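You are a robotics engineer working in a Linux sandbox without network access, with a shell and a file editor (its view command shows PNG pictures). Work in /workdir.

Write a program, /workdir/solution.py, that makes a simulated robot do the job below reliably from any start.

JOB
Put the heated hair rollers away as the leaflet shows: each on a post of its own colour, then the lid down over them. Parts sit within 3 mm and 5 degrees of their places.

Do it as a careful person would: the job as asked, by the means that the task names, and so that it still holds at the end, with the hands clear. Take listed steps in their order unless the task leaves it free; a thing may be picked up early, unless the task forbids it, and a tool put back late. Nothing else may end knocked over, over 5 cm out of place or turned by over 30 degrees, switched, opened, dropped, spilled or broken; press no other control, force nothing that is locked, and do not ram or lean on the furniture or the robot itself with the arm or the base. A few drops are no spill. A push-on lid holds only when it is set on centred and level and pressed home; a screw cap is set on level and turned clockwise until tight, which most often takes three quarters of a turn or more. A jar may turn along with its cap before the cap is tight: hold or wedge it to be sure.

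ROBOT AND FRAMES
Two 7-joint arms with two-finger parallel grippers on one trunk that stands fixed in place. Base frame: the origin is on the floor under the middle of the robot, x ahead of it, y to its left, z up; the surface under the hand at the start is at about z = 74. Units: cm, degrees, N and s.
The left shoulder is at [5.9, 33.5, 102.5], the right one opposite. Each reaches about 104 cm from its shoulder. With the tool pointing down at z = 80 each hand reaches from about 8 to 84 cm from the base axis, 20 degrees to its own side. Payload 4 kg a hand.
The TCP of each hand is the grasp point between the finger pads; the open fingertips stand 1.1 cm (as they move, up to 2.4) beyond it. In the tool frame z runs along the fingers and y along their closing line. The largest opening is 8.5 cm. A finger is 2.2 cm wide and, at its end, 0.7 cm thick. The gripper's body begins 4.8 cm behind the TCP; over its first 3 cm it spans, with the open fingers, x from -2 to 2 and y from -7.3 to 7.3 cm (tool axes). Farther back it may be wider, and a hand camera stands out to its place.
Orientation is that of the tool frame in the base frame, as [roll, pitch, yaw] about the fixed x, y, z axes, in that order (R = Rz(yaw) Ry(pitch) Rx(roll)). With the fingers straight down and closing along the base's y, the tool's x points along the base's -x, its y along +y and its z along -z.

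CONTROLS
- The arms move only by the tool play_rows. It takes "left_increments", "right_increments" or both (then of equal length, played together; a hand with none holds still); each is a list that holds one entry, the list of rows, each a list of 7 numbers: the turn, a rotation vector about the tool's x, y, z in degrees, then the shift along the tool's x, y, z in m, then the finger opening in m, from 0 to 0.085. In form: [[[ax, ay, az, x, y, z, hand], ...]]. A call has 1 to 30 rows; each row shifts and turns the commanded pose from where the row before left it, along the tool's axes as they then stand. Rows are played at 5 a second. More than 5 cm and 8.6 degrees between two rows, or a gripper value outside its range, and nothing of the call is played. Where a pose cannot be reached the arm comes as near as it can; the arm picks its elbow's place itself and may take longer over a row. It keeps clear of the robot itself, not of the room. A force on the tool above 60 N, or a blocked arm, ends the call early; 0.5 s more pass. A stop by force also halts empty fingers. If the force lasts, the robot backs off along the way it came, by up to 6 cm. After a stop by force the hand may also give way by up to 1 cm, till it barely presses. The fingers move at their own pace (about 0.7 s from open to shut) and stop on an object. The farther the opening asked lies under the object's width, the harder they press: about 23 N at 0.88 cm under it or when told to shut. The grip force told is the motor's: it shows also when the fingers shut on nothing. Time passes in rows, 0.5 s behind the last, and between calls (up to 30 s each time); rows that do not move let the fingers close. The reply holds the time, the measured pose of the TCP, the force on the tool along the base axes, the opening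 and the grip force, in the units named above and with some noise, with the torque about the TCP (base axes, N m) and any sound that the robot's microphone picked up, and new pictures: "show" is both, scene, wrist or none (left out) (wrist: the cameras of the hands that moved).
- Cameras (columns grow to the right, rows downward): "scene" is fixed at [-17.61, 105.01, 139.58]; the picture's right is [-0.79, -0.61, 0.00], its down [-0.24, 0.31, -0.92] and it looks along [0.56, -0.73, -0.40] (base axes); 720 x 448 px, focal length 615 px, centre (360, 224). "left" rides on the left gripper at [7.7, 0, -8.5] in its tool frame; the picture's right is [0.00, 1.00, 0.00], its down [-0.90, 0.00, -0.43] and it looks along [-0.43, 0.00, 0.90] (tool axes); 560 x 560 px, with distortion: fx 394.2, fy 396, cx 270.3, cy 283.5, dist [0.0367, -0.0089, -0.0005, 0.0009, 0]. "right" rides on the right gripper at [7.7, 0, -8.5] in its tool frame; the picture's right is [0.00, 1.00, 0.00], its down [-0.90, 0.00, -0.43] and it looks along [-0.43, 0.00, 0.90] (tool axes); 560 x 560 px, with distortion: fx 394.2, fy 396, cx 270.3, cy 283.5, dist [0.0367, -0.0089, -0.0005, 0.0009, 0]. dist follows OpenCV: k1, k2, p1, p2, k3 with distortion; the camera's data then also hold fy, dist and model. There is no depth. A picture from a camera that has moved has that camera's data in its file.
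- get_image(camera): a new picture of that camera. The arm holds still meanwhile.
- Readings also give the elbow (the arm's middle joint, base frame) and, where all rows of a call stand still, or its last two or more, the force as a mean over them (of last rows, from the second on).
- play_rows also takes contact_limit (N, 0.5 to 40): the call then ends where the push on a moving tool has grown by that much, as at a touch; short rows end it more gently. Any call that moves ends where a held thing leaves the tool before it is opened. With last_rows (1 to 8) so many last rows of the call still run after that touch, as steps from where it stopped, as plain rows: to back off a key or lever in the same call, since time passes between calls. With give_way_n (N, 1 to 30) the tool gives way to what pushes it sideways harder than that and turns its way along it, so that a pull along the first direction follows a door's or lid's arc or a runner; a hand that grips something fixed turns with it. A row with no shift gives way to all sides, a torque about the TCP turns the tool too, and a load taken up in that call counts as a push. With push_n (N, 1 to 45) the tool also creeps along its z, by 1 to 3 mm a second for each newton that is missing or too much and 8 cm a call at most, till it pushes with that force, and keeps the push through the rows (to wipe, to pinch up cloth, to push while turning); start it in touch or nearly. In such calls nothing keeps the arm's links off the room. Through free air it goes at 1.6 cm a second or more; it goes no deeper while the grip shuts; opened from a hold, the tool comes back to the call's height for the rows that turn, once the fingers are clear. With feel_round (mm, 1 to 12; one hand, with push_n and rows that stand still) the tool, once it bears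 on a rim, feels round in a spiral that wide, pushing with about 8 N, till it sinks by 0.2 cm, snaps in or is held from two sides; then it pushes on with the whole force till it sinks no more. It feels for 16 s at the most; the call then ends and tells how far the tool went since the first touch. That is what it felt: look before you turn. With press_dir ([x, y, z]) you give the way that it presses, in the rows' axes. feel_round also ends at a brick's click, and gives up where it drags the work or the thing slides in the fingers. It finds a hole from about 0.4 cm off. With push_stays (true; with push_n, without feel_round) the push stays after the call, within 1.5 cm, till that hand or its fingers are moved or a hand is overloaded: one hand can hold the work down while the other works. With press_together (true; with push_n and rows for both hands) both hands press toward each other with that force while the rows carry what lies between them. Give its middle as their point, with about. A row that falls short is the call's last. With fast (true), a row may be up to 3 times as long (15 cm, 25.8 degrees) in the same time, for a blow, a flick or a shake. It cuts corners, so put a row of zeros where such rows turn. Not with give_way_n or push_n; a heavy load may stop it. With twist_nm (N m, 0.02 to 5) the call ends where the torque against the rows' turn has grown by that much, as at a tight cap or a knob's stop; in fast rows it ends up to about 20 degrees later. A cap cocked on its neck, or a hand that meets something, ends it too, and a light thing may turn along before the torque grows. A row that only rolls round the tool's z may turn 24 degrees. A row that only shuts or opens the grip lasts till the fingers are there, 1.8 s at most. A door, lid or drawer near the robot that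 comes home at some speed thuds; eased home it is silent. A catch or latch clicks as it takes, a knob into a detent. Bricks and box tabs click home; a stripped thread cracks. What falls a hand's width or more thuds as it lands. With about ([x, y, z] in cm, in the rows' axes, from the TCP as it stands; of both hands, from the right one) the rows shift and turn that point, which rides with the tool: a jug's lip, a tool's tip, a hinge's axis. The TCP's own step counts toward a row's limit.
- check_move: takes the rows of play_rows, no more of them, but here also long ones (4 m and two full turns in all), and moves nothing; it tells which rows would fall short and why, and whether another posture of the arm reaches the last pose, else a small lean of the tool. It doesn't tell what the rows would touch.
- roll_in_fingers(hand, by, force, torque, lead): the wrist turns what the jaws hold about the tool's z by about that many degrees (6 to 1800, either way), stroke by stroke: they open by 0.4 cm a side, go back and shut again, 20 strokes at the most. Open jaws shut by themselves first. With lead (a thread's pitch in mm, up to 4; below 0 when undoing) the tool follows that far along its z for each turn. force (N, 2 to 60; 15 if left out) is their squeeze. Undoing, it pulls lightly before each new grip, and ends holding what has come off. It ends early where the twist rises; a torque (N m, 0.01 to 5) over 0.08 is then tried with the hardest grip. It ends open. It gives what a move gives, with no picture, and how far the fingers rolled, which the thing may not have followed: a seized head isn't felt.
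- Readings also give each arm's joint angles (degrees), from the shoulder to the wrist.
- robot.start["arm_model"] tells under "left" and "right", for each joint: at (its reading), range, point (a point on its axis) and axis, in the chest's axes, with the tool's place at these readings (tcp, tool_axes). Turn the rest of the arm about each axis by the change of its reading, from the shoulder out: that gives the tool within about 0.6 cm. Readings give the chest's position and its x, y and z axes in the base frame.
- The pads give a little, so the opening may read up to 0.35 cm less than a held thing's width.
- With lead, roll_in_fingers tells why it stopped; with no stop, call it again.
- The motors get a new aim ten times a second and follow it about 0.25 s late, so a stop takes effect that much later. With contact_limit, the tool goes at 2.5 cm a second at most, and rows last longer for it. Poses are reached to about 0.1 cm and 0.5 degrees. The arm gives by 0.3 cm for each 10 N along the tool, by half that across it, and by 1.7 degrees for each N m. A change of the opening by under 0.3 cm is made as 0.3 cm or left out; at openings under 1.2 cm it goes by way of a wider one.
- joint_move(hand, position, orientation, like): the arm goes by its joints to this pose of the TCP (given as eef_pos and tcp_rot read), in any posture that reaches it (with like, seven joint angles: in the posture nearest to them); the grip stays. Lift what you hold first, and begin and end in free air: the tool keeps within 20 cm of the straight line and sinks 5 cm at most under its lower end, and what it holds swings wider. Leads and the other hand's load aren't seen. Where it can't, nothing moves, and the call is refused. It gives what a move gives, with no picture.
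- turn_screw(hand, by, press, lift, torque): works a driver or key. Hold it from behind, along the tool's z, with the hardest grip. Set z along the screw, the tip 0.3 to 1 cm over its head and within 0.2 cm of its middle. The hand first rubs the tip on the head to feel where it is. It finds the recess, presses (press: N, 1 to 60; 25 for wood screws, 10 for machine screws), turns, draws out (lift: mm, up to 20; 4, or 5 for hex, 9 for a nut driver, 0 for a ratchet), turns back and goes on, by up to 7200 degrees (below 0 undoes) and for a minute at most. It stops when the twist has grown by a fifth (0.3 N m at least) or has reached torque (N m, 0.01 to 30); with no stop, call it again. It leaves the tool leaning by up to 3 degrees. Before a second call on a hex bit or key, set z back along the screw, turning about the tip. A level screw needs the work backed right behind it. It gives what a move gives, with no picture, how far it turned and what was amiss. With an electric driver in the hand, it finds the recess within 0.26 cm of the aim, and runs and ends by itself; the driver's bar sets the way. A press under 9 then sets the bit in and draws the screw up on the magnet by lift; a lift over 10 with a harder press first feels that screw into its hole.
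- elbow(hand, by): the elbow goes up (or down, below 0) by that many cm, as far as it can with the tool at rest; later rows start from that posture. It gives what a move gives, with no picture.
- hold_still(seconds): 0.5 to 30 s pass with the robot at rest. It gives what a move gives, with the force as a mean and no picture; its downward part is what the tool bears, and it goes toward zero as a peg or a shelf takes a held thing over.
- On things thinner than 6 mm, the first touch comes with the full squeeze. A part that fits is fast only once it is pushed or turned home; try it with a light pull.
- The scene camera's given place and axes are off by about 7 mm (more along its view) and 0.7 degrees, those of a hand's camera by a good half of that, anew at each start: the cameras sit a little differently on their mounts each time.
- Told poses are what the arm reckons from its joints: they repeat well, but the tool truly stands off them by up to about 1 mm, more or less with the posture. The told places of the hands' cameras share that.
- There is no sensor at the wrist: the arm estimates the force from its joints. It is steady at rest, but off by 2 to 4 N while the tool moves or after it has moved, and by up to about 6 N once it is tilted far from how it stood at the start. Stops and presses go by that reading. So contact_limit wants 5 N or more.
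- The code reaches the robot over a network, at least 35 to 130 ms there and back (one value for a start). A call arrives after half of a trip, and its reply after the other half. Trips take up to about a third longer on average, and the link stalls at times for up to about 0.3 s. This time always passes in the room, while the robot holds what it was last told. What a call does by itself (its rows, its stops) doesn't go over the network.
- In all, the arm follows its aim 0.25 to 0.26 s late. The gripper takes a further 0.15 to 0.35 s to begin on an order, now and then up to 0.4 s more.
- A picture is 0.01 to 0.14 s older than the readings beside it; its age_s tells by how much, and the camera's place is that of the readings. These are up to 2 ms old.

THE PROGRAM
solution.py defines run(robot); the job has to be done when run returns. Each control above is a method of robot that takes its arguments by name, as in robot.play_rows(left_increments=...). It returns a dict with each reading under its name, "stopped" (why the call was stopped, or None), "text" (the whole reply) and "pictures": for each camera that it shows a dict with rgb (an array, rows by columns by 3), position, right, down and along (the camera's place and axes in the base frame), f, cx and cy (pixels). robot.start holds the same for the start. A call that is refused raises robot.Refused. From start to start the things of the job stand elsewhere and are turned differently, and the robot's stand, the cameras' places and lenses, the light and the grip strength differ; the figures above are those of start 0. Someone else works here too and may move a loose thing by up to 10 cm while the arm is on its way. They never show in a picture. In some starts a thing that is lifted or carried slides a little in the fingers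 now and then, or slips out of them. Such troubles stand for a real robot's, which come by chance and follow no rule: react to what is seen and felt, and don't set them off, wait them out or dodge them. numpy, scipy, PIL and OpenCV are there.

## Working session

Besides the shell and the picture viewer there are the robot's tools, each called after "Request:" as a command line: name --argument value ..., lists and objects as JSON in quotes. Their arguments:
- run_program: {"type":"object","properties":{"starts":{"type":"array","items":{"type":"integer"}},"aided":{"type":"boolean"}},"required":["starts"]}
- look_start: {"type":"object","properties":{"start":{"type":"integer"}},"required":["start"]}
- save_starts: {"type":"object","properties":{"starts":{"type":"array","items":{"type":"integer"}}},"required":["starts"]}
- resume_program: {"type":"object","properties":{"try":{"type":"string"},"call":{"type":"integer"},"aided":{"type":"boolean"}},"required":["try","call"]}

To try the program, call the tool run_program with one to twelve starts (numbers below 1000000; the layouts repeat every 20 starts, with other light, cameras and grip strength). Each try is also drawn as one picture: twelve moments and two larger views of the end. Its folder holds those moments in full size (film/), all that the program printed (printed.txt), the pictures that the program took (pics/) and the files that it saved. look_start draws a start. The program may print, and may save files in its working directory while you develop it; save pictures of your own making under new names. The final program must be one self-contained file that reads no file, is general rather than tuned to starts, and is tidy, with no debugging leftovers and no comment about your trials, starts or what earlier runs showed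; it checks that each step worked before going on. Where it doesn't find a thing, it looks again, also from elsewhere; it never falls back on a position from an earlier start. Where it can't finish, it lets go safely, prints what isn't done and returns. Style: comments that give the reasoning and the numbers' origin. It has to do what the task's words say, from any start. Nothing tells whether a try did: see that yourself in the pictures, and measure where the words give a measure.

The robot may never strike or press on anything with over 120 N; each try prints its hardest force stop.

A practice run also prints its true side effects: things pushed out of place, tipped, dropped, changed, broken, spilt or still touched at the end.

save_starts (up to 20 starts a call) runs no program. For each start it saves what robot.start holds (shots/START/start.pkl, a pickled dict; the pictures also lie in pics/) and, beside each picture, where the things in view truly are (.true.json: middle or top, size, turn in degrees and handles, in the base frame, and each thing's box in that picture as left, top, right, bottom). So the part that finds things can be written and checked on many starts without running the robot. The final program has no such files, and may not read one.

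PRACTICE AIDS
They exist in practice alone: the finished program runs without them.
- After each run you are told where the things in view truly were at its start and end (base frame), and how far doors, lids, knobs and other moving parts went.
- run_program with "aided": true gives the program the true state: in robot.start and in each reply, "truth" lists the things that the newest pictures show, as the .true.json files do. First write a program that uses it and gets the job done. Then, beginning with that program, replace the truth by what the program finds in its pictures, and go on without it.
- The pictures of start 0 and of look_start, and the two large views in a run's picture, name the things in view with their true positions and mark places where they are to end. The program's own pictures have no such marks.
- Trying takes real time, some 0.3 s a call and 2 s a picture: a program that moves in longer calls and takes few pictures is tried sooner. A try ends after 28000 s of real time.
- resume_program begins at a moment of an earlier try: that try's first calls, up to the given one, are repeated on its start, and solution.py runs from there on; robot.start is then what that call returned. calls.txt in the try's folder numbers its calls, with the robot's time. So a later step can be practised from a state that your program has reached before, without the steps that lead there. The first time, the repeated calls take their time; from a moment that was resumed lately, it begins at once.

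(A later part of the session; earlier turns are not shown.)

```bash
cd /workdir; cat view/summ.txt | head -150; nproc; free -g; python3 -c "import cv2, numpy, scipy; print(cv2.__version__, numpy.__version__, scipy.__version__)"
```

```text
== start 0 L [50.59, 19.87, 105.37] R [46.02, -28.91, 102.65] chest [-0.01, 0.01, 102.48] scene [-17.61 105.01 139.58] 394.2
  clear roller lid       [60.0, 38.6, 80.3]     size [23.8, 16.8, 10.6] yaw    155 tilt   0  [75.0, 85.6] slr 
  large purple roller    [42.9, -9.4, 77.1]     size [3.8, 3.8, 6.2]    yaw    111 tilt   0  [74.0, 80.2] slr 
  large purple roller    [57.9, -24.1, 78.1]    size [3.8, 3.8, 6.2]    yaw   -102 tilt   0  [75.0, 81.2] slr 
  large purple roller    [71.0, 12.8, 78.1]     size [3.8, 3.8, 6.2]    yaw    -64 tilt   0  [75.0, 81.2] slr 
  large purple roller    [78.0, -13.7, 78.1]    size [3.8, 3.8, 6.2]    yaw   -166 tilt   0  [75.0, 81.2] slr 
  medium pink roller     [43.8, -23.3, 75.5]    size [3.0, 3.0, 6.2]    yaw      3 tilt  89  [73.9, 77.0] slr 
  medium pink roller     [57.4, -14.3, 78.1]    size [3.0, 3.0, 6.2]    yaw    -90 tilt   0  [75.0, 81.2] slr 
  medium pink roller     [58.2, -5.4, 78.1]     size [3.0, 3.0, 6.2]    yaw     -7 tilt   0  [75.0, 81.2] slr 
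  medium pink roller     [79.4, -24.0, 78.1]    size [3.0, 3.0, 6.2]    yaw     -4 tilt   0  [75.0, 81.2] slr 
  roller board           [64.0, 10.0, 74.5]     size [70.0, 33.0, 1.0]  yaw    -90 tilt   0  [74.0, 75.0] slr 
  roller heater          [58.5, 10.0, 79.4]     size [24.4, 17.4, 8.8]  yaw    -90 tilt   0  [75.0, 83.8] slr 
  small teal roller      [46.3, 4.9, 77.1]      size [2.3, 2.3, 6.2]    yaw     14 tilt   0  [74.0, 80.2] slr 
  small teal roller      [51.4, -9.7, 78.1]     size [2.3, 2.3, 6.2]    yaw    139 tilt   0  [75.0, 81.2] slr 
  small teal roller      [64.6, -20.2, 78.1]    size [2.3, 2.3, 6.2]    yaw   -179 tilt   0  [75.0, 81.2] slr 
  small teal roller      [66.2, -12.8, 78.1]    size [2.3, 2.3, 6.2]    yaw   -107 tilt   0  [75.0, 81.2] slr 
  small teal roller      [71.4, -28.1, 75.1]    size [2.3, 2.3, 6.2]    yaw   -178 tilt  90  [73.9, 76.4] slr 
== start 1 L [52.37, 34.6, 102.02] R [51.77, -16.45, 102.16] chest [0.01, -0.01, 102.48] scene [ 35.86   5.27 186.37] 394.2
  clear roller lid       [62.5, 49.3, 80.3]     size [23.8, 16.8, 10.6] yaw    133 tilt   0  [75.0, 85.6] slr 
  large purple roller    [43.7, 9.1, 77.1]      size [3.8, 3.8, 6.2]    yaw      8 tilt   0  [74.0, 80.2] slr 
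  large purple roller    [47.1, -25.0, 75.9]    size [3.8, 3.8, 6.2]    yaw    172 tilt  90  [73.2, 78.5] slr 
  large purple roller    [64.1, -24.9, 75.9]    size [3.8, 3.8, 6.2]    yaw    177 tilt  90  [73.6, 78.1] slr 
  large purple roller    [78.7, 13.9, 78.1]     size [3.8, 3.8, 6.2]    yaw    173 tilt   0  [75.0, 81.2] slr 
  medium pink roller     [48.0, 18.2, 78.1]     size [3.0, 3.0, 6.2]    yaw     36 tilt   0  [75.0, 81.2] slr 
  medium pink roller     [50.9, -10.9, 78.1]    size [3.0, 3.0, 6.2]    yaw     68 tilt   0  [75.0, 81.2] slr 
  medium pink roller     [67.9, -11.5, 78.1]    size [3.0, 3.0, 6.2]    yaw   -123 tilt   0  [75.0, 81.2] slr 
  medium pink roller     [79.2, -12.2, 78.1]    size [3.0, 3.0, 6.2]    yaw   -102 tilt   0  [75.0, 81.2] slr 
  roller board           [64.0, 15.0, 74.5]     size [70.0, 33.0, 1.0]  yaw    -90 tilt   0  [74.0, 75.0] slr 
  roller heater          [61.8, 20.8, 79.4]     size [24.4, 17.4, 8.8]  yaw    -85 tilt   0  [75.0, 83.8] slr 
  small teal roller      [50.2, 1.4, 78.1]      size [2.3, 2.3, 6.2]    yaw   -134 tilt   0  [75.0, 81.2] slr 
  small teal roller      [50.9, -4.2, 78.1]     size [2.3, 2.3, 6.2]    yaw    151 tilt   0  [75.0, 81.2] slr 
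  small teal roller      [58.8, 3.1, 78.1]      size [2.3, 2.3, 6.2]    yaw    107 tilt   0  [75.0, 81.2] slr 
  small teal roller      [76.8, 19.6, 78.1]     size [2.3, 2.3, 6.2]    yaw   -158 tilt   0  [75.0, 81.2] slr 
  small teal roller      [78.0, -18.5, 78.1]    size [2.3, 2.3, 6.2]    yaw    -94 tilt   0  [75.0, 81.2] slr 
== start 2 L [51.75, 16.59, 101.59] R [47.67, -26.14, 105.6] chest [0.0, 0.0, 102.49] scene [ 25.91   3.58 178.89] 394.2
  clear roller lid       [65.0, 33.9, 80.3]     size [23.8, 16.8, 10.6] yaw   -107 tilt   0  [75.0, 85.6] slr 
  large purple roller    [42.4, 4.3, 75.9]      size [3.8, 3.8, 6.2]    yaw     78 tilt  89  [73.4, 78.3] slr 
  large purple roller    [57.4, -28.5, 78.1]    size [3.8, 3.8, 6.2]    yaw     22 tilt   0  [75.0, 81.2] slr 
  large purple roller    [68.9, -32.0, 77.1]    size [3.8, 3.8, 6.2]    yaw    114 tilt   0  [74.0, 80.2] slr 
  large purple roller    [77.1, 11.9, 78.1]     size [3.8, 3.8, 6.2]    yaw     80 tilt   0  [75.0, 81.2] slr 
  medium pink roller     [44.1, -14.6, 77.1]    size [3.0, 3.0, 6.2]    yaw    150 tilt   0  [74.0, 80.2] slr 
  medium pink roller     [53.2, -13.8, 78.1]    size [3.0, 3.0, 6.2]    yaw     31 tilt   0  [75.0, 81.2] slr 
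  medium pink roller     [60.0, -10.7, 78.1]    size [3.0, 3.0, 6.2]    yaw    -61 tilt   0  [75.0, 81.2] slr 
  medium pink roller     [75.7, -22.3, 78.1]    size [3.0, 3.0, 6.2]    yaw     99 tilt   0  [75.0, 81.2] slr 
  roller board           [64.0, 5.0, 74.5]      size [70.0, 33.0, 1.0]  yaw    -90 tilt   0  [74.0, 75.0] slr 
  roller heater          [58.5, 5.0, 79.4]      size [24.4, 17.4, 8.8]  yaw    -90 tilt   0  [75.0, 83.8] slr 
  small teal roller      [49.2, -20.6, 78.1]    size [2.3, 2.3, 6.2]    yaw     57 tilt   0  [75.0, 81.2] slr 
  small teal roller      [49.8, -33.2, 75.1]    size [2.3, 2.3, 6.2]    yaw   -174 tilt  90  [73.5, 76.7] slr 
  small teal roller      [62.5, -17.0, 78.1]    size [2.3, 2.3, 6.2]    yaw    117 tilt   0  [75.0, 81.2] slr 
  small teal roller      [76.6, -14.1, 78.1]    size [2.3, 2.3, 6.2]    yaw     50 tilt   0  [75.0, 81.2] slr 
  small teal roller      [83.8, -21.7, 75.1]    size [2.3, 2.3, 6.2]    yaw     -4 tilt  89  [73.9, 76.3] slr 
== start 3 L [42.61, 17.27, 111.02] R [48.91, -23.68, 103.5] chest [0.01, -0.0, 102.46] scene [ 43.31  16.48 184.28] 394.2
  clear roller lid       [69.9, 42.2, 80.3]     size [23.8, 16.8, 10.6] yaw    -87 tilt   0  [75.0, 85.6] slr 
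  large purple roller    [61.5, 0.9, 78.1]      size [3.8, 3.8, 6.2]    yaw     -5 tilt   0  [75.0, 81.2] slr 
  large purple roller    [62.2, -29.8, 75.9]    size [3.8, 3.8, 6.2]    yaw     83 tilt  89  [73.9, 77.8] slr 
  large purple roller    [75.1, 0.4, 78.1]      size [3.8, 3.8, 6.2]    yaw     16 tilt   0  [75.0, 81.2] slr 
  large purple roller    [81.7, -24.7, 78.1]    size [3.8, 3.8, 6.2]    yaw   -107 tilt   0  [75.0, 81.2] slr 
  medium pink roller     [54.6, -23.7, 78.1]    size [3.0, 3.0, 6.2]    yaw    -57 tilt   0  [75.0, 81.2] slr 
  medium pink roller     [60.6, -17.9, 78.1]    size [3.0, 3.0, 6.2]    yaw   -170 tilt   0  [75.0, 81.2] slr 
  medium pink roller     [64.4, -6.3, 78.1]     size [3.0, 3.0, 6.2]    yaw    -93 tilt   0  [75.0, 81.2] slr 
  medium pink roller     [88.6, -14.1, 75.5]    size [3.0, 3.0, 6.2]    yaw     90 tilt  89  [73.5, 77.4] slr 
  roller heater          [63.5, 17.5, 79.4]     size [24.4, 17.4, 8.8]  yaw   -172 tilt   0  [75.0, 83.8] slr 
  small teal roller      [49.7, -7.1, 77.1]     size [2.3, 2.3, 6.2]    yaw   -117 tilt   0  [74.0, 80.2] slr 
  small teal roller      [50.9, -11.1, 77.1]    size [2.3, 2.3, 6.2]    yaw     97 tilt   0  [74.0, 80.2] slr 
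  small teal roller      [65.9, -20.5, 78.1]    size [2.3, 2.3, 6.2]    yaw    133 tilt   0  [75.0, 81.2] slr 
  small teal roller      [70.6, -23.3, 78.1]    size [2.3, 2.3, 6.2]    yaw   -149 tilt   0  [75.0, 81.2] slr 
  small teal roller      [74.0, -12.2, 78.1]    size [2.3, 2.3, 6.2]    yaw    -87 tilt   0  [75.0, 81.2] slr 
== start 4 L [41.91, 18.95, 111.31] R [50.02, -21.34, 101.11] chest [-0.01, 0.0, 102.46] scene [3.5200e+01 7.0000e-02 1.8675e+02] 394.2
  clear roller lid       [58.3, 39.9, 80.3]     size [23.8, 16.8, 10.6] yaw     88 tilt   0  [75.0, 85.6] slr 
  large purple roller    [45.0, 6.1, 77.1]      size [3.8, 3.8, 6.2]    yaw     66 tilt   0  [74.0, 80.2] slr 
  large purple roller    [48.2, -18.6, 78.1]    size [3.8, 3.8, 6.2]    yaw    169 tilt   0  [75.0, 81.2] slr 
  large purple roller    [64.9, -15.9, 78.1]    size [3.8, 3.8, 6.2]    yaw    162 tilt   0  [75.0, 81.2] slr 
  large purple roller    [73.5, -2.8, 78.1]     size [3.8, 3.8, 6.2]    yaw   -179 tilt   0  [75.0, 81.2] slr 
  medium pink roller     [44.0, -7.2, 77.1]     size [3.0, 3.0, 6.2]    yaw     46 tilt   0  [74.0, 80.2] slr 
  medium pink roller     [50.2, -24.4, 78.1]    size [3.0, 3.0, 6.2]    yaw     35 tilt   0  [75.0, 81.2] slr 
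  medium pink roller     [70.8, -23.3, 78.1]    size [3.0, 3.0, 6.2]    yaw     66 tilt   0  [75.0, 81.2] slr 
  medium pink roller     [76.3, -24.2, 78.1]    size [3.0, 3.0, 6.2]    yaw    164 tilt   0  [75.0, 81.2] slr 
  roller board           [64.0, 10.0, 74.5]     size [70.0, 33.0, 1.0]  yaw    -90 tilt   0  [74.0, 75.0] slr 
  roller heater          [58.5, 10.0, 79.4]     size [24.4, 17.4, 8.8]  yaw    -90 tilt   0  [75.0, 83.8] slr 
  small teal roller      [42.1, -2.1, 77.1]     size [2.3, 2.3, 6.2]    yaw     64 tilt   0  [74.0, 80.2] slr 
  small teal roller      [57.5, -23.2, 78.1]    size [2.3, 2.3, 6.2]    yaw   -117 tilt   0  [75.0, 81.2] slr 
  small teal roller      [58.8, -16.3, 78.1]    size [2.3, 2.3, 6.2]    yaw     28 tilt   0  [75.0, 81.2] slr 
  small teal roller      [76.2, -15.5, 78.1]    size [2.3, 2.3, 6.2]    yaw    141 tilt   0  [75.0, 81.2] slr 
  small teal roller      [78.8, 18.6, 78.1]     size [2.3, 2.3, 6.2]    yaw    -36 tilt   0  [75.0, 81.2] slr 
== start 5 L [45.37, 7.17, 107.87] R [48.62, -39.61, 104.65] chest [0.01, 0.01, 102.49] scene [ 22.68 -17.72 175.26] 394.2
  clear roller lid       [59.5, 36.5, 80.3]     size [23.8, 16.8, 10.6] yaw      6 tilt   0  [75.0, 85.6] slr 
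  large purple roller    [44.6, -0.3, 77.1]     size [3.8, 3.8, 6.2]    yaw     58 tilt   0  [74.0, 80.2] slr 
  large purple roller    [50.7, -19.4, 78.1]    size [3.8, 3.8, 6.2]    yaw      7 tilt   0  [75.0, 81.2] slr 
  large purple roller    [71.3, 12.4, 78.1]     size [3.8, 3.8, 6.2]    yaw    125 tilt   0  [75.0, 81.2] slr 
  large purple roller    [72.6, -20.4, 78.1]    size [3.8, 3.8, 6.2]    yaw    -40 tilt   0  [75.0, 81.2] slr 
  medium pink roller     [50.8, -34.2, 75.5]    size [3.0, 3.0, 6.2]    yaw     -6 tilt  90  [73.4, 77.6] slr 
  medium pink roller     [58.8, -34.3, 75.5]    size [3.0, 3.0, 6.2]    yaw   -173 tilt  89  [73.5, 77.4] slr 
  medium pink roller     [72.9, -28.3, 78.1]    size [3.0, 3.0, 6.2]    yaw    -22 tilt   0  [75.0, 81.2] slr 
  medium pink roller     [78.0, -26.7, 78.1]    size [3.0, 3.0, 6.2]    yaw   -167 tilt   0  [75.0, 81.2] slr 
  roller board           [64.0, 5.0, 74.5]      size [70.0, 33.0, 1.0]  yaw    -90 tilt   0  [74.0, 75.0] slr 
  roller heater          [58.5, 5.0, 79.4]      size [24.4, 17.4, 8.8]  yaw    -90 tilt   0  [75.0, 83.8] slr 
  small teal roller      [44.3, -8.6, 75.1]     size [2.3, 2.3, 6.2]    yaw    -86 tilt  90  [73.5, 76.7] slr 
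  small teal roller      [45.0, -16.8, 77.1]    size [2.3, 2.3, 6.2]    yaw     51 tilt   0  [74.0, 80.2] slr 
  small teal roller      [59.4, -23.2, 78.1]    size [2.3, 2.3, 6.2]    yaw     28 tilt   0  [75.0, 81.2] slr 
  small teal roller      [73.4, -11.8, 78.1]    size [2.3, 2.3, 6.2]    yaw    129 tilt   0  [75.0, 81.2] slr 
  small teal roller      [78.4, -21.5, 78.1]    size [2.3, 2.3, 6.2]    yaw   -114 tilt   0  [75.0, 81.2] slr 
== start 6 L [46.77, 27.7, 104.36] R [44.56, -11.35, 110.11] chest [0.0, -0.01, 102.48] scene [ 30.14  24.67 183.49] 394.2
  clear roller lid       [63.9, 54.1, 80.3]     size [23.8, 16.8, 10.6] yaw   -109 tilt   0  [75.0, 85.6] slr 
  large purple roller    [44.1, 4.5, 77.1]      size [3.8, 3.8, 6.2]    yaw    -35 tilt   0  [74.0, 80.2] slr 
  large purple roller    [57.5, -10.1, 78.1]    size [3.8, 3.8, 6.2]    yaw     -8 tilt   0  [75.0, 81.2] slr 
  large purple roller    [64.0, -4.3, 78.1]     size [3.8, 3.8, 6.2]    yaw    -90 tilt   0  [75.0, 81.2] slr 
  large purple roller    [72.4, 20.8, 78.1]     size [3.8, 3.8, 6.2]    yaw    -66 tilt   0  [75.0, 81.2] slr 
  medium pink roller     [43.6, -3.2, 77.1]     size [3.0, 3.0, 6.2]    yaw   -168 tilt   0  [74.0, 80.2] slr 
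  medium pink roller     [50.7, -18.9, 75.5]    size [3.0, 3.0, 6.2]    yaw      4 tilt  89  [73.5, 77.4] slr 
  medium pink roller     [65.6, -18.1, 75.5]    size [3.0, 3.0, 6.2]    yaw      0 tilt  89  [73.5, 77.4] slr 
  medium pink roller     [77.9, -9.5, 78.1]     size [3.0, 3.0, 6.2]    yaw      3 tilt   0  [75.0, 81.2] slr 
  roller board           [64.0, 20.0, 74.5]     size [70.0, 33.0, 1.0]  yaw    -90 tilt   0  [74.0, 75.0] slr 
  roller heater          [58.5, 20.0, 79.4]     size [24.4, 17.4, 8.8]  yaw    -90 tilt   0  [75.0, 83.8] slr 
  small teal roller      [51.9, -1.1, 78.1]     size [2.3, 2.3, 6.2]    yaw    127 tilt   0  [75.0, 81.2] slr 
  small teal roller      [53.9, -19.7, 75.1]    size [2.3, 2.3, 6.2]    yaw    -87 tilt  89  [73.9, 76.3] slr 
  small teal roller      [61.1, 3.3, 78.1]      size [2.3, 2.3, 6.2]    yaw     44 tilt   0  [75.0, 81.2] slr 
  small teal roller      [73.8, 9.5, 78.1]      size [2.3, 2.3, 6.2]    yaw     10 tilt   0  [75.0, 81.2] slr 
  small teal roller      [76.0, -16.3, 77.1]    size [2.3, 2.3, 6.2]    yaw     25 tilt   0  [74.0, 80.2] slr 
== start 7 L [52.95, 12.25, 102.72] R [45.77, -29.41, 108.89] chest [0.01, 0.02, 102.49] scene [  7.1   83.44 141.86] 394.2
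  clear roller lid       [65.6, 39.1, 80.3]     size [23.8, 16.8, 10.6] yaw    102 tilt   0  [75.0, 85.6] slr 
  large purple roller    [42.9, -18.2, 75.9]    size [3.8, 3.8, 6.2]    yaw    -85 tilt  89  [73.4, 78.3] slr 
  large purple roller    [56.6, -25.3, 78.1]    size [3.8, 3.8, 6.2]    yaw   -175 tilt   0  [75.0, 81.2] slr 
  large purple roller    [62.5, -18.7, 78.1]    size [3.8, 3.8, 6.2]    yaw   -180 tilt   0  [75.0, 81.2] slr 
  large purple roller    [78.6, -3.9, 78.1]     size [3.8, 3.8, 6.2]    yaw     93 tilt   0  [75.0, 81.2] slr 
  medium pink roller     [49.1, -27.2, 78.1]    size [3.0, 3.0, 6.2]    yaw    -40 tilt   0  [75.0, 81.2] slr 
  medium pink roller     [57.0, -34.3, 75.5]    size [3.0, 3.0, 6.2]    yaw   -177 tilt  90  [73.4, 77.6] slr 
  medium pink roller     [62.2, -10.4, 78.1]    size [3.0, 3.0, 6.2]    yaw   -160 tilt   0  [75.0, 81.2] slr 
  medium pink roller     [78.7, -34.1, 75.5]    size [3.0, 3.0, 6.2]    yaw    176 tilt  90  [73.4, 77.6] slr 
  roller board           [64.0, 5.0, 74.5]      size [70.0, 33.0, 1.0]  yaw    -90 tilt   0  [74.0, 75.0] slr 
  roller heater          [58.5, 5.0, 79.4]      size [24.4, 17.4, 8.8]  yaw    -90 tilt   0  [75.0, 83.8] slr 
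  small teal roller      [45.0, 4.5, 77.1]      size [2.3, 2.3, 6.2]    yaw   -124 tilt   0  [74.0, 80.2] slr 
  small teal roller      [45.4, -8.0, 77.1]     size [2.3, 2.3, 6.2]    yaw    134 tilt   0  [74.0, 80.2] slr 
  small teal roller      [74.1, -26.8, 78.1]    size [2.3, 2.3, 6.2]    yaw    164 tilt   0  [75.0, 81.2] slr 
  small teal roller      [74.8, -22.1, 78.1]    size [2.3, 2.3, 6.2]    yaw     -4 tilt   0  [75.0, 81.2] slr 
  small teal roller      [75.4, -17.0, 78.1]    size [2.3, 2.3, 6.2]    yaw    138 tilt   0  [75.0, 81.2] slr 
== start 8 L [46.55, 28.01, 103.89] R [50.01, -21.31, 105.99] chest [-0.01, -0.01, 102.47] scene [ 26.91   3.98 183.32] 394.2
  clear roller lid       [62.3, 44.0, 80.3]     size [23.8, 16.8, 10.6] yaw    -58 tilt   0  [75.0, 85.6] slr 
  large purple roller    [43.4, -4.9, 77.1]     size [3.8, 3.8, 6.2]    yaw   -117 tilt   0  [74.0, 80.2] slr 
  large purple roller    [55.1, -10.9, 78.1]    size [3.8, 3.8, 6.2]    yaw    -79 tilt   0  [75.0, 81.2] slr 
  large purple roller    [71.1, -11.6, 78.1]    size [3.8, 3.8, 6.2]    yaw    151 tilt   0  [75.0, 81.2] slr 
  large purple roller    [79.5, 21.9, 78.1]     size [3.8, 3.8, 6.2]    yaw    -86 tilt   0  [75.0, 81.2] slr 
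  medium pink roller     [45.5, 2.6, 77.1]      size [3.0, 3.0, 6.2]    yaw   -137 tilt   0  [74.0, 80.2] slr 
  medium pink roller     [52.4, -23.9, 75.5]    size [3.0, 3.0, 6.2]    yaw     -4 tilt  90  [73.7, 77.2] slr 
  medium pink roller     [58.7, -21.5, 77.1]    size [3.0, 3.0, 6.2]    yaw    -42 tilt   0  [74.0, 80.2] slr 
  medium pink roller     [63.3, -15.6, 78.1]    size [3.0, 3.0, 6.2]    yaw     54 tilt   0  [75.0, 81.2] slr 
  roller board           [64.0, 15.0, 74.5]     size [70.0, 33.0, 1.0]  yaw    -90 tilt   0  [74.0, 75.0] slr 
  roller heater          [58.5, 15.0, 79.4]     size [24.4, 17.4, 8.8]  yaw    -90 tilt   0  [75.0, 83.8] slr 
  small teal roller      [44.7, 11.6, 77.1]     size [2.3, 2.3, 6.2]    yaw     24 tilt   0  [74.0, 80.2] slr 
  small teal roller      [48.6, -7.2, 78.1]     size [2.3, 2.3, 6.2]    yaw    -98 tilt   0  [75.0, 81.2] slr 
  small teal roller      [75.0, -18.5, 78.1]    size [2.3, 2.3, 6.2]    yaw    116 tilt   0  [75.0, 81.2] slr 
2
               total        used        free      shared  buff/cache   available
Mem:               3           0           3           0           0           3
Swap:              0           0           0
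4.12.0 2.3.5 1.16.1
```

View /workdir/view/m0.jpg

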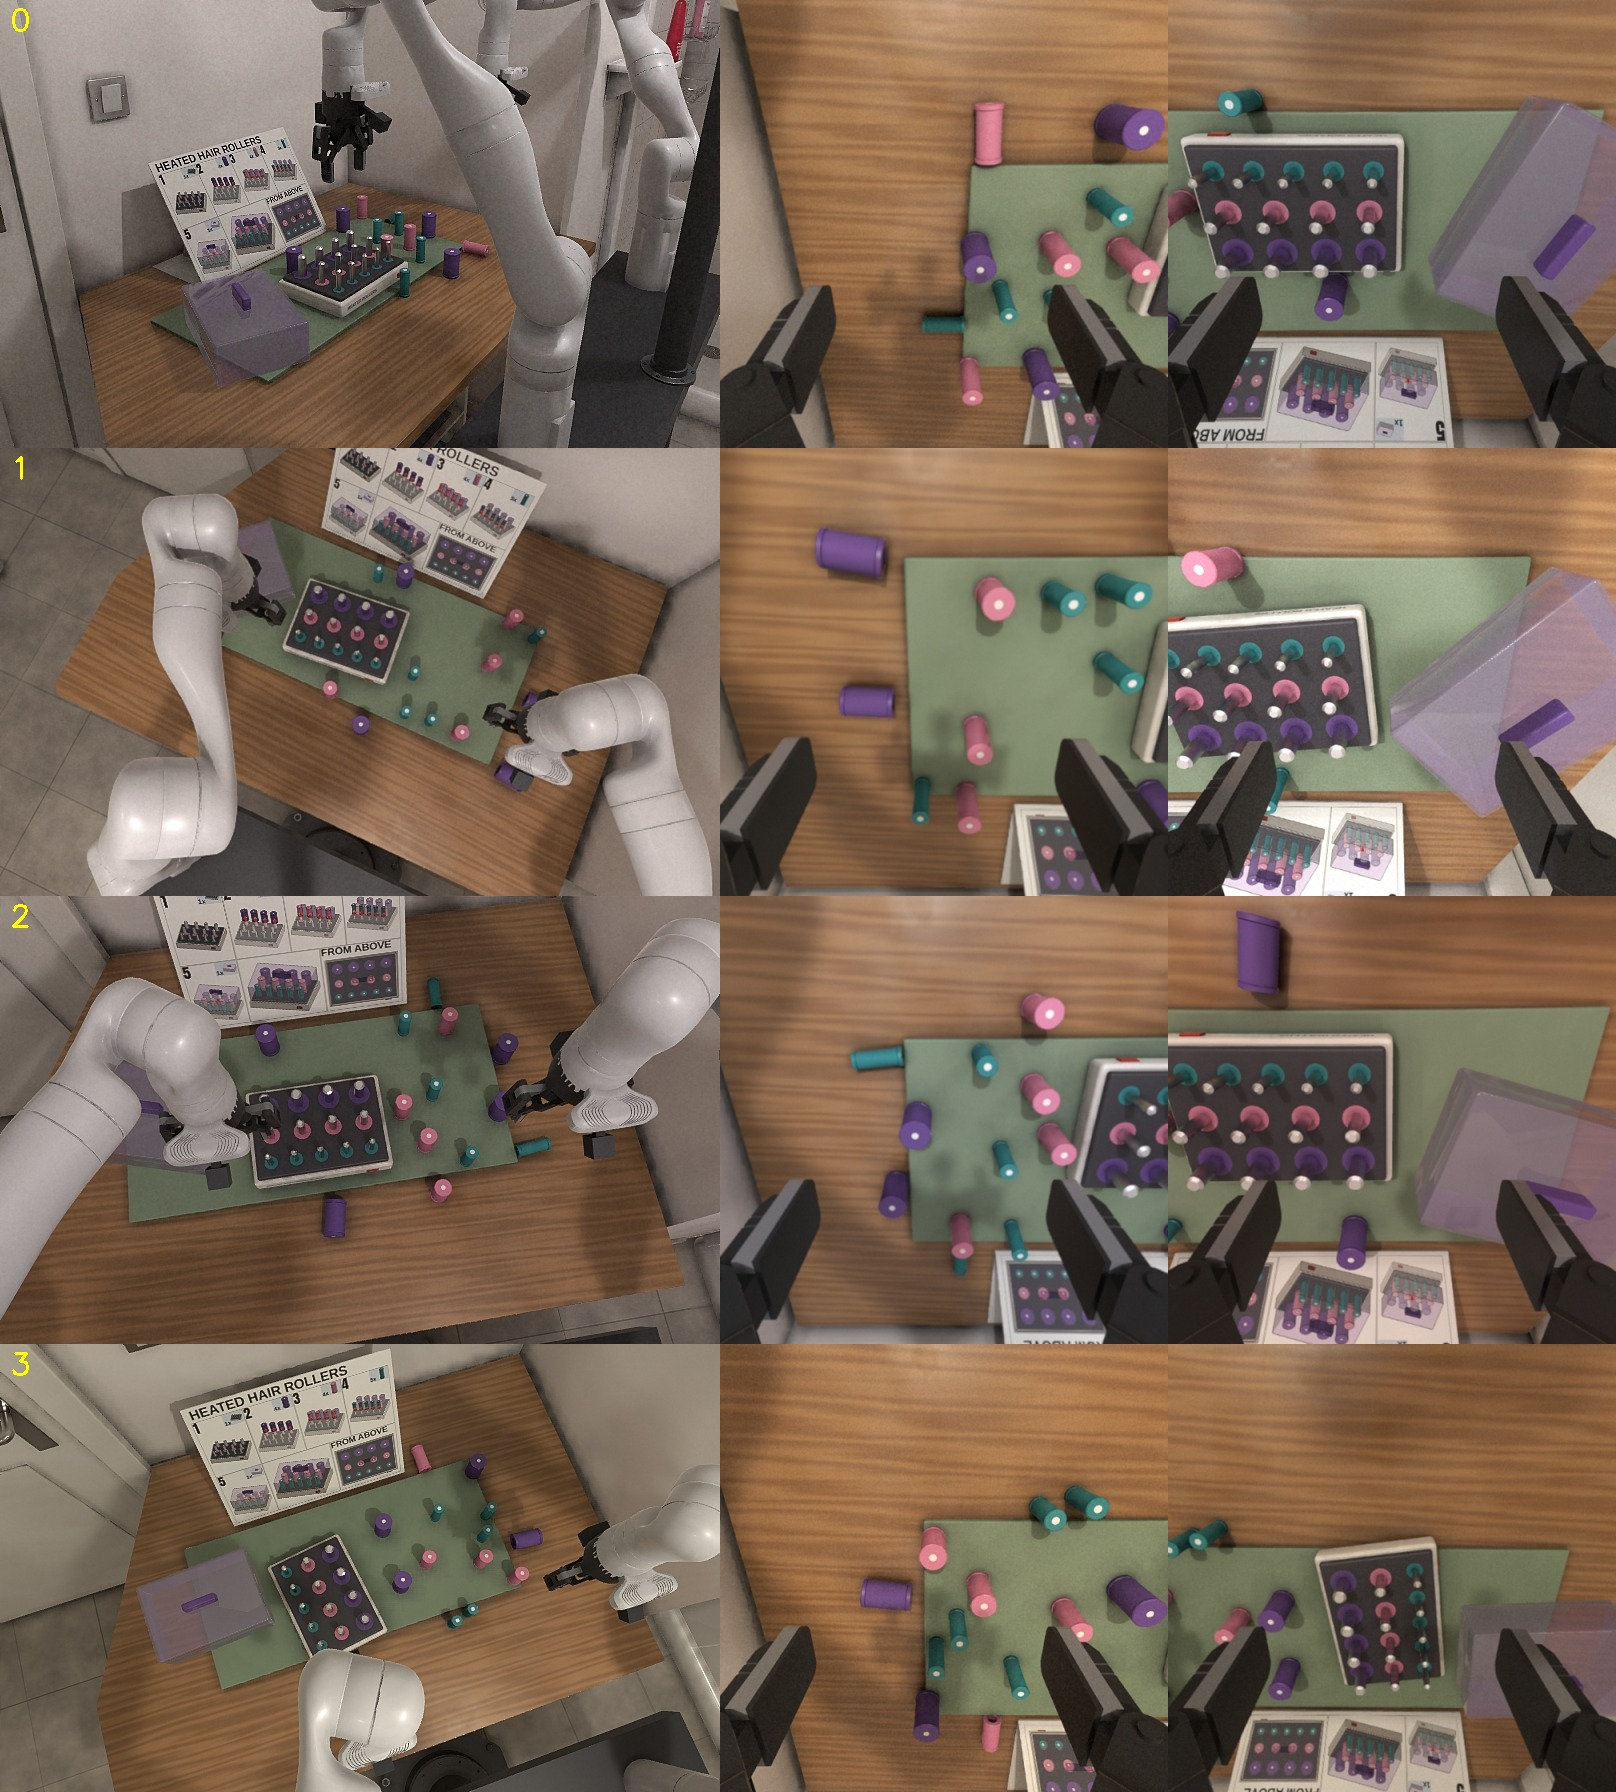

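```bash
cd /workdir; cat dev/v1.py dev/ortho.py dev/sh.py dev/grid.py; python3 dev/sh.py runs/004_start15/shots.pkl "[0,3,6,12,16,22,25,36,37]" 3 1.0
```

```text
import sys,pickle,numpy as np,cv2
from scipy.spatial.transform import Rotation
from scipy.optimize import least_squares
np.set_printoptions(precision=3,suppress=True,linewidth=200)
exec(open('src/b_geometry.py').read())
def chroma(rgb):
    l=np.log(cv2.GaussianBlur(rgb.astype(np.float32),(0,0),0.8)+4);return l[...,[0,2]]-l[...,[1]]
def neutral(rgb):
    c=chroma(rgb);m=(c[...,0]<0.12)&(c[...,0]>-.25)&(c.sum(2)<-.15)&(c[...,1]<-.12)&(rgb.max(2)>60)
    return np.median(c[m],0)+[.135,.19]
def proj(P,pts,fs=0):
    x,y=pts[...,0]/pts[...,2],pts[...,1]/pts[...,2]
    k1,k2,p1,p2,k3=P['dist'];r2=x*x+y*y;f=1+k1*r2+k2*r2*r2+k3*r2**3
    x,y=x*f+2*p1*x*y+p2*(r2+2*x*x),y*f+p1*(r2+2*y*y)+2*p2*x*y
    return np.stack([P['cx']+P['f']*(1+fs)*x,P['cy']+P['fy']*(1+fs)*y],-1)
def samp(im,uv):
    return cv2.remap(im,uv[...,0].astype(np.float32),uv[...,1].astype(np.float32),cv2.INTER_LINEAR)
S=pickle.load(open('runs/004_start15/shots.pkl','rb'))[:22]
M,_=pickle.load(open('view/ba.pkl','rb'))
ims=[cv2.GaussianBlur(s[2]['rgb'].astype(np.float32),(0,0),.7) for s in S]
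cams=[Pose(s[2]['position'],np.array([s[2][k] for k in('right','down','along')]).T) for s in S]
# params: mounts 12, f, heater x y yaw, geometry
names='deck xp xk xt sp sk st rp rk rt tipz tp tk tt cx cy'.split()
g0=np.array([79.0,5.1,-.4,-5.3,5.5,5.5,4.4,1.9,1.5,1.15,83.55,.83,.6,.42,0,0])
def posts(g):
    return np.array([[g[1+k],(i-(n-1)/2)*g[4+k]] for k,n in enumerate([4,4,5]) for i in range(n)])
kind=np.repeat([0,1,2],[4,4,5]);C=circle(36)
def model(x):
    g=x[16:];p=posts(g)
    ring=np.c_[p,np.full(13,g[0])][:,None]+g[7:10][kind][:,None,None]*C
    tip=np.c_[p,np.full(13,g[10])][:,None]+g[11:14][kind][:,None,None]*C
    return np.vstack([ring.reshape(-1,3),tip.reshape(-1,3)])
def tocam(x,k):
    m=x[:6] if S[k][1]=='left' else x[6:12]
    return (cams[k]@nudge(m)).inverse()@level(x[13],x[14],0,x[15])
x=np.r_[M['left'][:6],M['right'][:6],0,58.5,0,0,g0];T=np.tile(np.cross(Z,C),(26,1));O=np.tile(C,(26,1))
for reach in [7,4,2.5,2]:
    obs=[];pts=model(x)
    for k in range(22):
        A=tocam(x,k);P=S[k][2];uv=proj(P,A(pts),x[12])+x[30:32];t=unit(proj(P,A(pts+.01*T),x[12])+x[30:32]-uv);n=np.c_[t[:,1],-t[:,0]]
        eye=A.inverse().p;pp=posts(x[16:]);d=eye-pts;f=np.clip((83.8-pts[:,2])/d[:,2],0,1)
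        s=np.clip(np.einsum('npk,nk->np',pp[None]-pts[:,None,:2],d[:,:2])/(d[:,:2]**2).sum(1)[:,None],0,f[:,None])
        hid=(np.linalg.norm(pts[:,None,:2]+s[...,None]*d[:,None,:2]-pp,axis=2)<x[27:30][kind]+.2).any(1);hid[468:]=np.linalg.norm(d[468:,:2],axis=1)>d[468:,2]*.7
        off=np.arange(-reach-1,reach+1.01,.25);pr=samp(ims[k],uv[:,None]+off[None,:,None]*n[:,None]);gr=np.linalg.norm(pr[:,8:]-pr[:,:-8],axis=2);j=gr.argmax(1);o=off[4:-4]
        w=np.clip(gr-.7*gr.max(1,keepdims=True),0,None)*(np.abs(o-o[j][:,None])<2);e=(w*o).sum(1)/np.maximum(w.sum(1),1e-6)
        ok=~hid&(gr.max(1)>12)&(uv.min(1)>10)&(uv.max(1)<550)&~((uv[:,1]>325)&((uv[:,0]<170)|(uv[:,0]>385)))&(uv[:,1]<500)&(j>0)&(j<len(o)-1)
        obs.append((ok,n[ok],(uv+e[:,None]*n)[ok]))
    def res(x,split=False):
        pts=model(x);o=[((proj(S[k][2],tocam(x,k)(pts[ok]),x[12])+x[30:32]-e)*n).sum(1) for k,(ok,n,e) in enumerate(obs)]
        return o if split else np.concatenate(o)
    s=least_squares(res,x,loss='cauchy',f_scale=.5);x=s.x
    print(len(s.fun),np.median(np.abs(s.fun)),x[:6],x[6:12],x[12:16])
print(dict(zip(names,x[16:].round(3).tolist())))
# per-view heater offset
for k,(ok,n,e) in enumerate(obs):
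    def r(d):
        y=x.copy();y[13:16]+=d[:3];y[16]+=d[3];y[26]+=d[3];return ((proj(S[k][2],tocam(y,k)(model(y)[ok]),y[12])+x[30:32]-e)*n).sum(1)
    s=least_squares(r,np.zeros(4),loss='cauchy',f_scale=.5);print(k,s.x,np.median(np.abs(s.fun)).round(2),end=' ;')
pickle.dump(x,open('view/x.pkl','wb'))
import pickle,numpy as np,cv2,json
def proj(p,X):
    d=X-p['position'];x=d@p['right'];y=d@p['down'];z=d@p['along']
    x=x/z;y=y/z
    if 'dist' in p:
        k1,k2,p1,p2,k3=p['dist'];r2=x*x+y*y;f=1+k1*r2+k2*r2*r2+k3*r2**3
        x,y=x*f+2*p1*x*y+p2*(r2+2*x*x),y*f+p1*(r2+2*y*y)+2*p2*x*y
    return np.stack([p['cx']+p['f']*x,p['cy']+p.get('fy',p['f'])*y],-1)
if __name__=='__main__':
    out=[]
    for s in [4,14,15,8]:
        st=pickle.load(open(f'shots/{s}/start.pkl','rb'))
        by=[t for t in json.load(open(f'shots/{s}/pics/000_scene.true.json'))['things'] if t['name']=='roller board'][0]['centre'][1]
        xs=np.arange(120,0,-.2);ys=np.arange(by+80,by-80,-.2)
        X,Y=np.meshgrid(xs,ys,indexing='ij')
        uv=proj(st['pictures']['scene'],np.stack([X,Y,X*0+74],-1)).astype(np.float32)
        im=cv2.remap(st['pictures']['scene']['rgb'][:,:,::-1].copy(),uv[...,0],uv[...,1],cv2.INTER_LINEAR)
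        for x in range(0,120,10): cv2.line(im,(0,(120-x)*5),(12,(120-x)*5),(0,255,255));cv2.putText(im,str(x),(14,(120-x)*5),0,.4,(0,255,255))
        for y in range(-80,80,10): cv2.line(im,((80-y)*5,0),((80-y)*5,600),(0,160,160));cv2.putText(im,str(y),((80-y)*5,12),0,.4,(0,255,255))
        out.append(im)
    cv2.imwrite('view/a.jpg',np.vstack([np.hstack(out[:2]),np.hstack(out[2:])]))
import sys,pickle,cv2,numpy as np
S=pickle.load(open(sys.argv[1],'rb'));idx=eval(sys.argv[2]);cols=int(sys.argv[3]);sc=float(sys.argv[4])
t=[]
for i in idx:
    c=cv2.resize(S[i][2]['rgb'][:,:,::-1].copy(),None,fx=sc,fy=sc,interpolation=cv2.INTER_CUBIC if sc>1 else cv2.INTER_AREA)
    cv2.putText(c,f'{i} {S[i][0]} {S[i][1]}',(5,18),0,.55,(0,255,255));t.append(c)
while len(t)%cols:t.append(t[0]*0)
cv2.imwrite('view/a.jpg',np.vstack([np.hstack(t[i:i+cols]) for i in range(0,len(t),cols)]),[cv2.IMWRITE_JPEG_QUALITY,93])
print([(i,s[0],s[1][0]) for i,s in enumerate(S)])
import sys,cv2,numpy as np
out=sys.argv[1]; cols=int(sys.argv[2]); sc=float(sys.argv[3]); fs=sys.argv[4:]
ims=[cv2.imread(f) for f in fs]
H=max(i.shape[0] for i in ims);W=max(i.shape[1] for i in ims)
t=[]
for f,i in zip(fs,ims):
    c=np.zeros((H,W,3),np.uint8);c[:i.shape[0],:i.shape[1]]=i
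    c=cv2.resize(c,None,fx=sc,fy=sc,interpolation=cv2.INTER_CUBIC if sc>1 else cv2.INTER_AREA)
    cv2.putText(c,f.split('/')[-1][:-4],(5,18),0,0.55,(0,255,255),1);t.append(c)
while len(t)%cols:t.append(t[0]*0)
cv2.imwrite(out,np.vstack([np.hstack(t[i:i+cols]) for i in range(0,len(t),cols)]),[cv2.IMWRITE_JPEG_QUALITY,93])
[(0, 'heater', 'l'), (1, 'heater', 'l'), (2, 'heater', 'l'), (3, 'heater', 'l'), (4, 'heater', 'l'), (5, 'heater', 'l'), (6, 'heater', 'l'), (7, 'heater', 'l'), (8, 'heater', 'l'), (9, 'heater', 'l'), (10, 'heater', 'l'), (11, 'heater', 'r'), (12, 'heater', 'r'), (13, 'heater', 'r'), (14, 'heater', 'r'), (15, 'heater', 'r'), (16, 'heater', 'r'), (17, 'heater', 'r'), (18, 'heater', 'r'), (19, 'heater', 'r'), (20, 'heater', 'r'), (21, 'heater', 'r'), (22, 'grip0.085', 'l'), (23, 'grip0.085', 'r'), (24, 'grip0.05', 'l'), (25, 'grip0.05', 'r'), (26, 'grip0.038', 'l'), (27, 'grip0.038', 'r'), (28, 'grip0.023', 'l'), (29, 'grip0.023', 'r'), (30, 'grip0', 'l'), (31, 'grip0', 'r'), (32, 'gripside', 'l'), (33, 'gripside', 'l'), (34, 'gripside', 'l'), (35, 'gripside', 'l'), (36, 'lying', 'r'), (37, 'lying', 'r'), (38, 'lying', 'r')]
```

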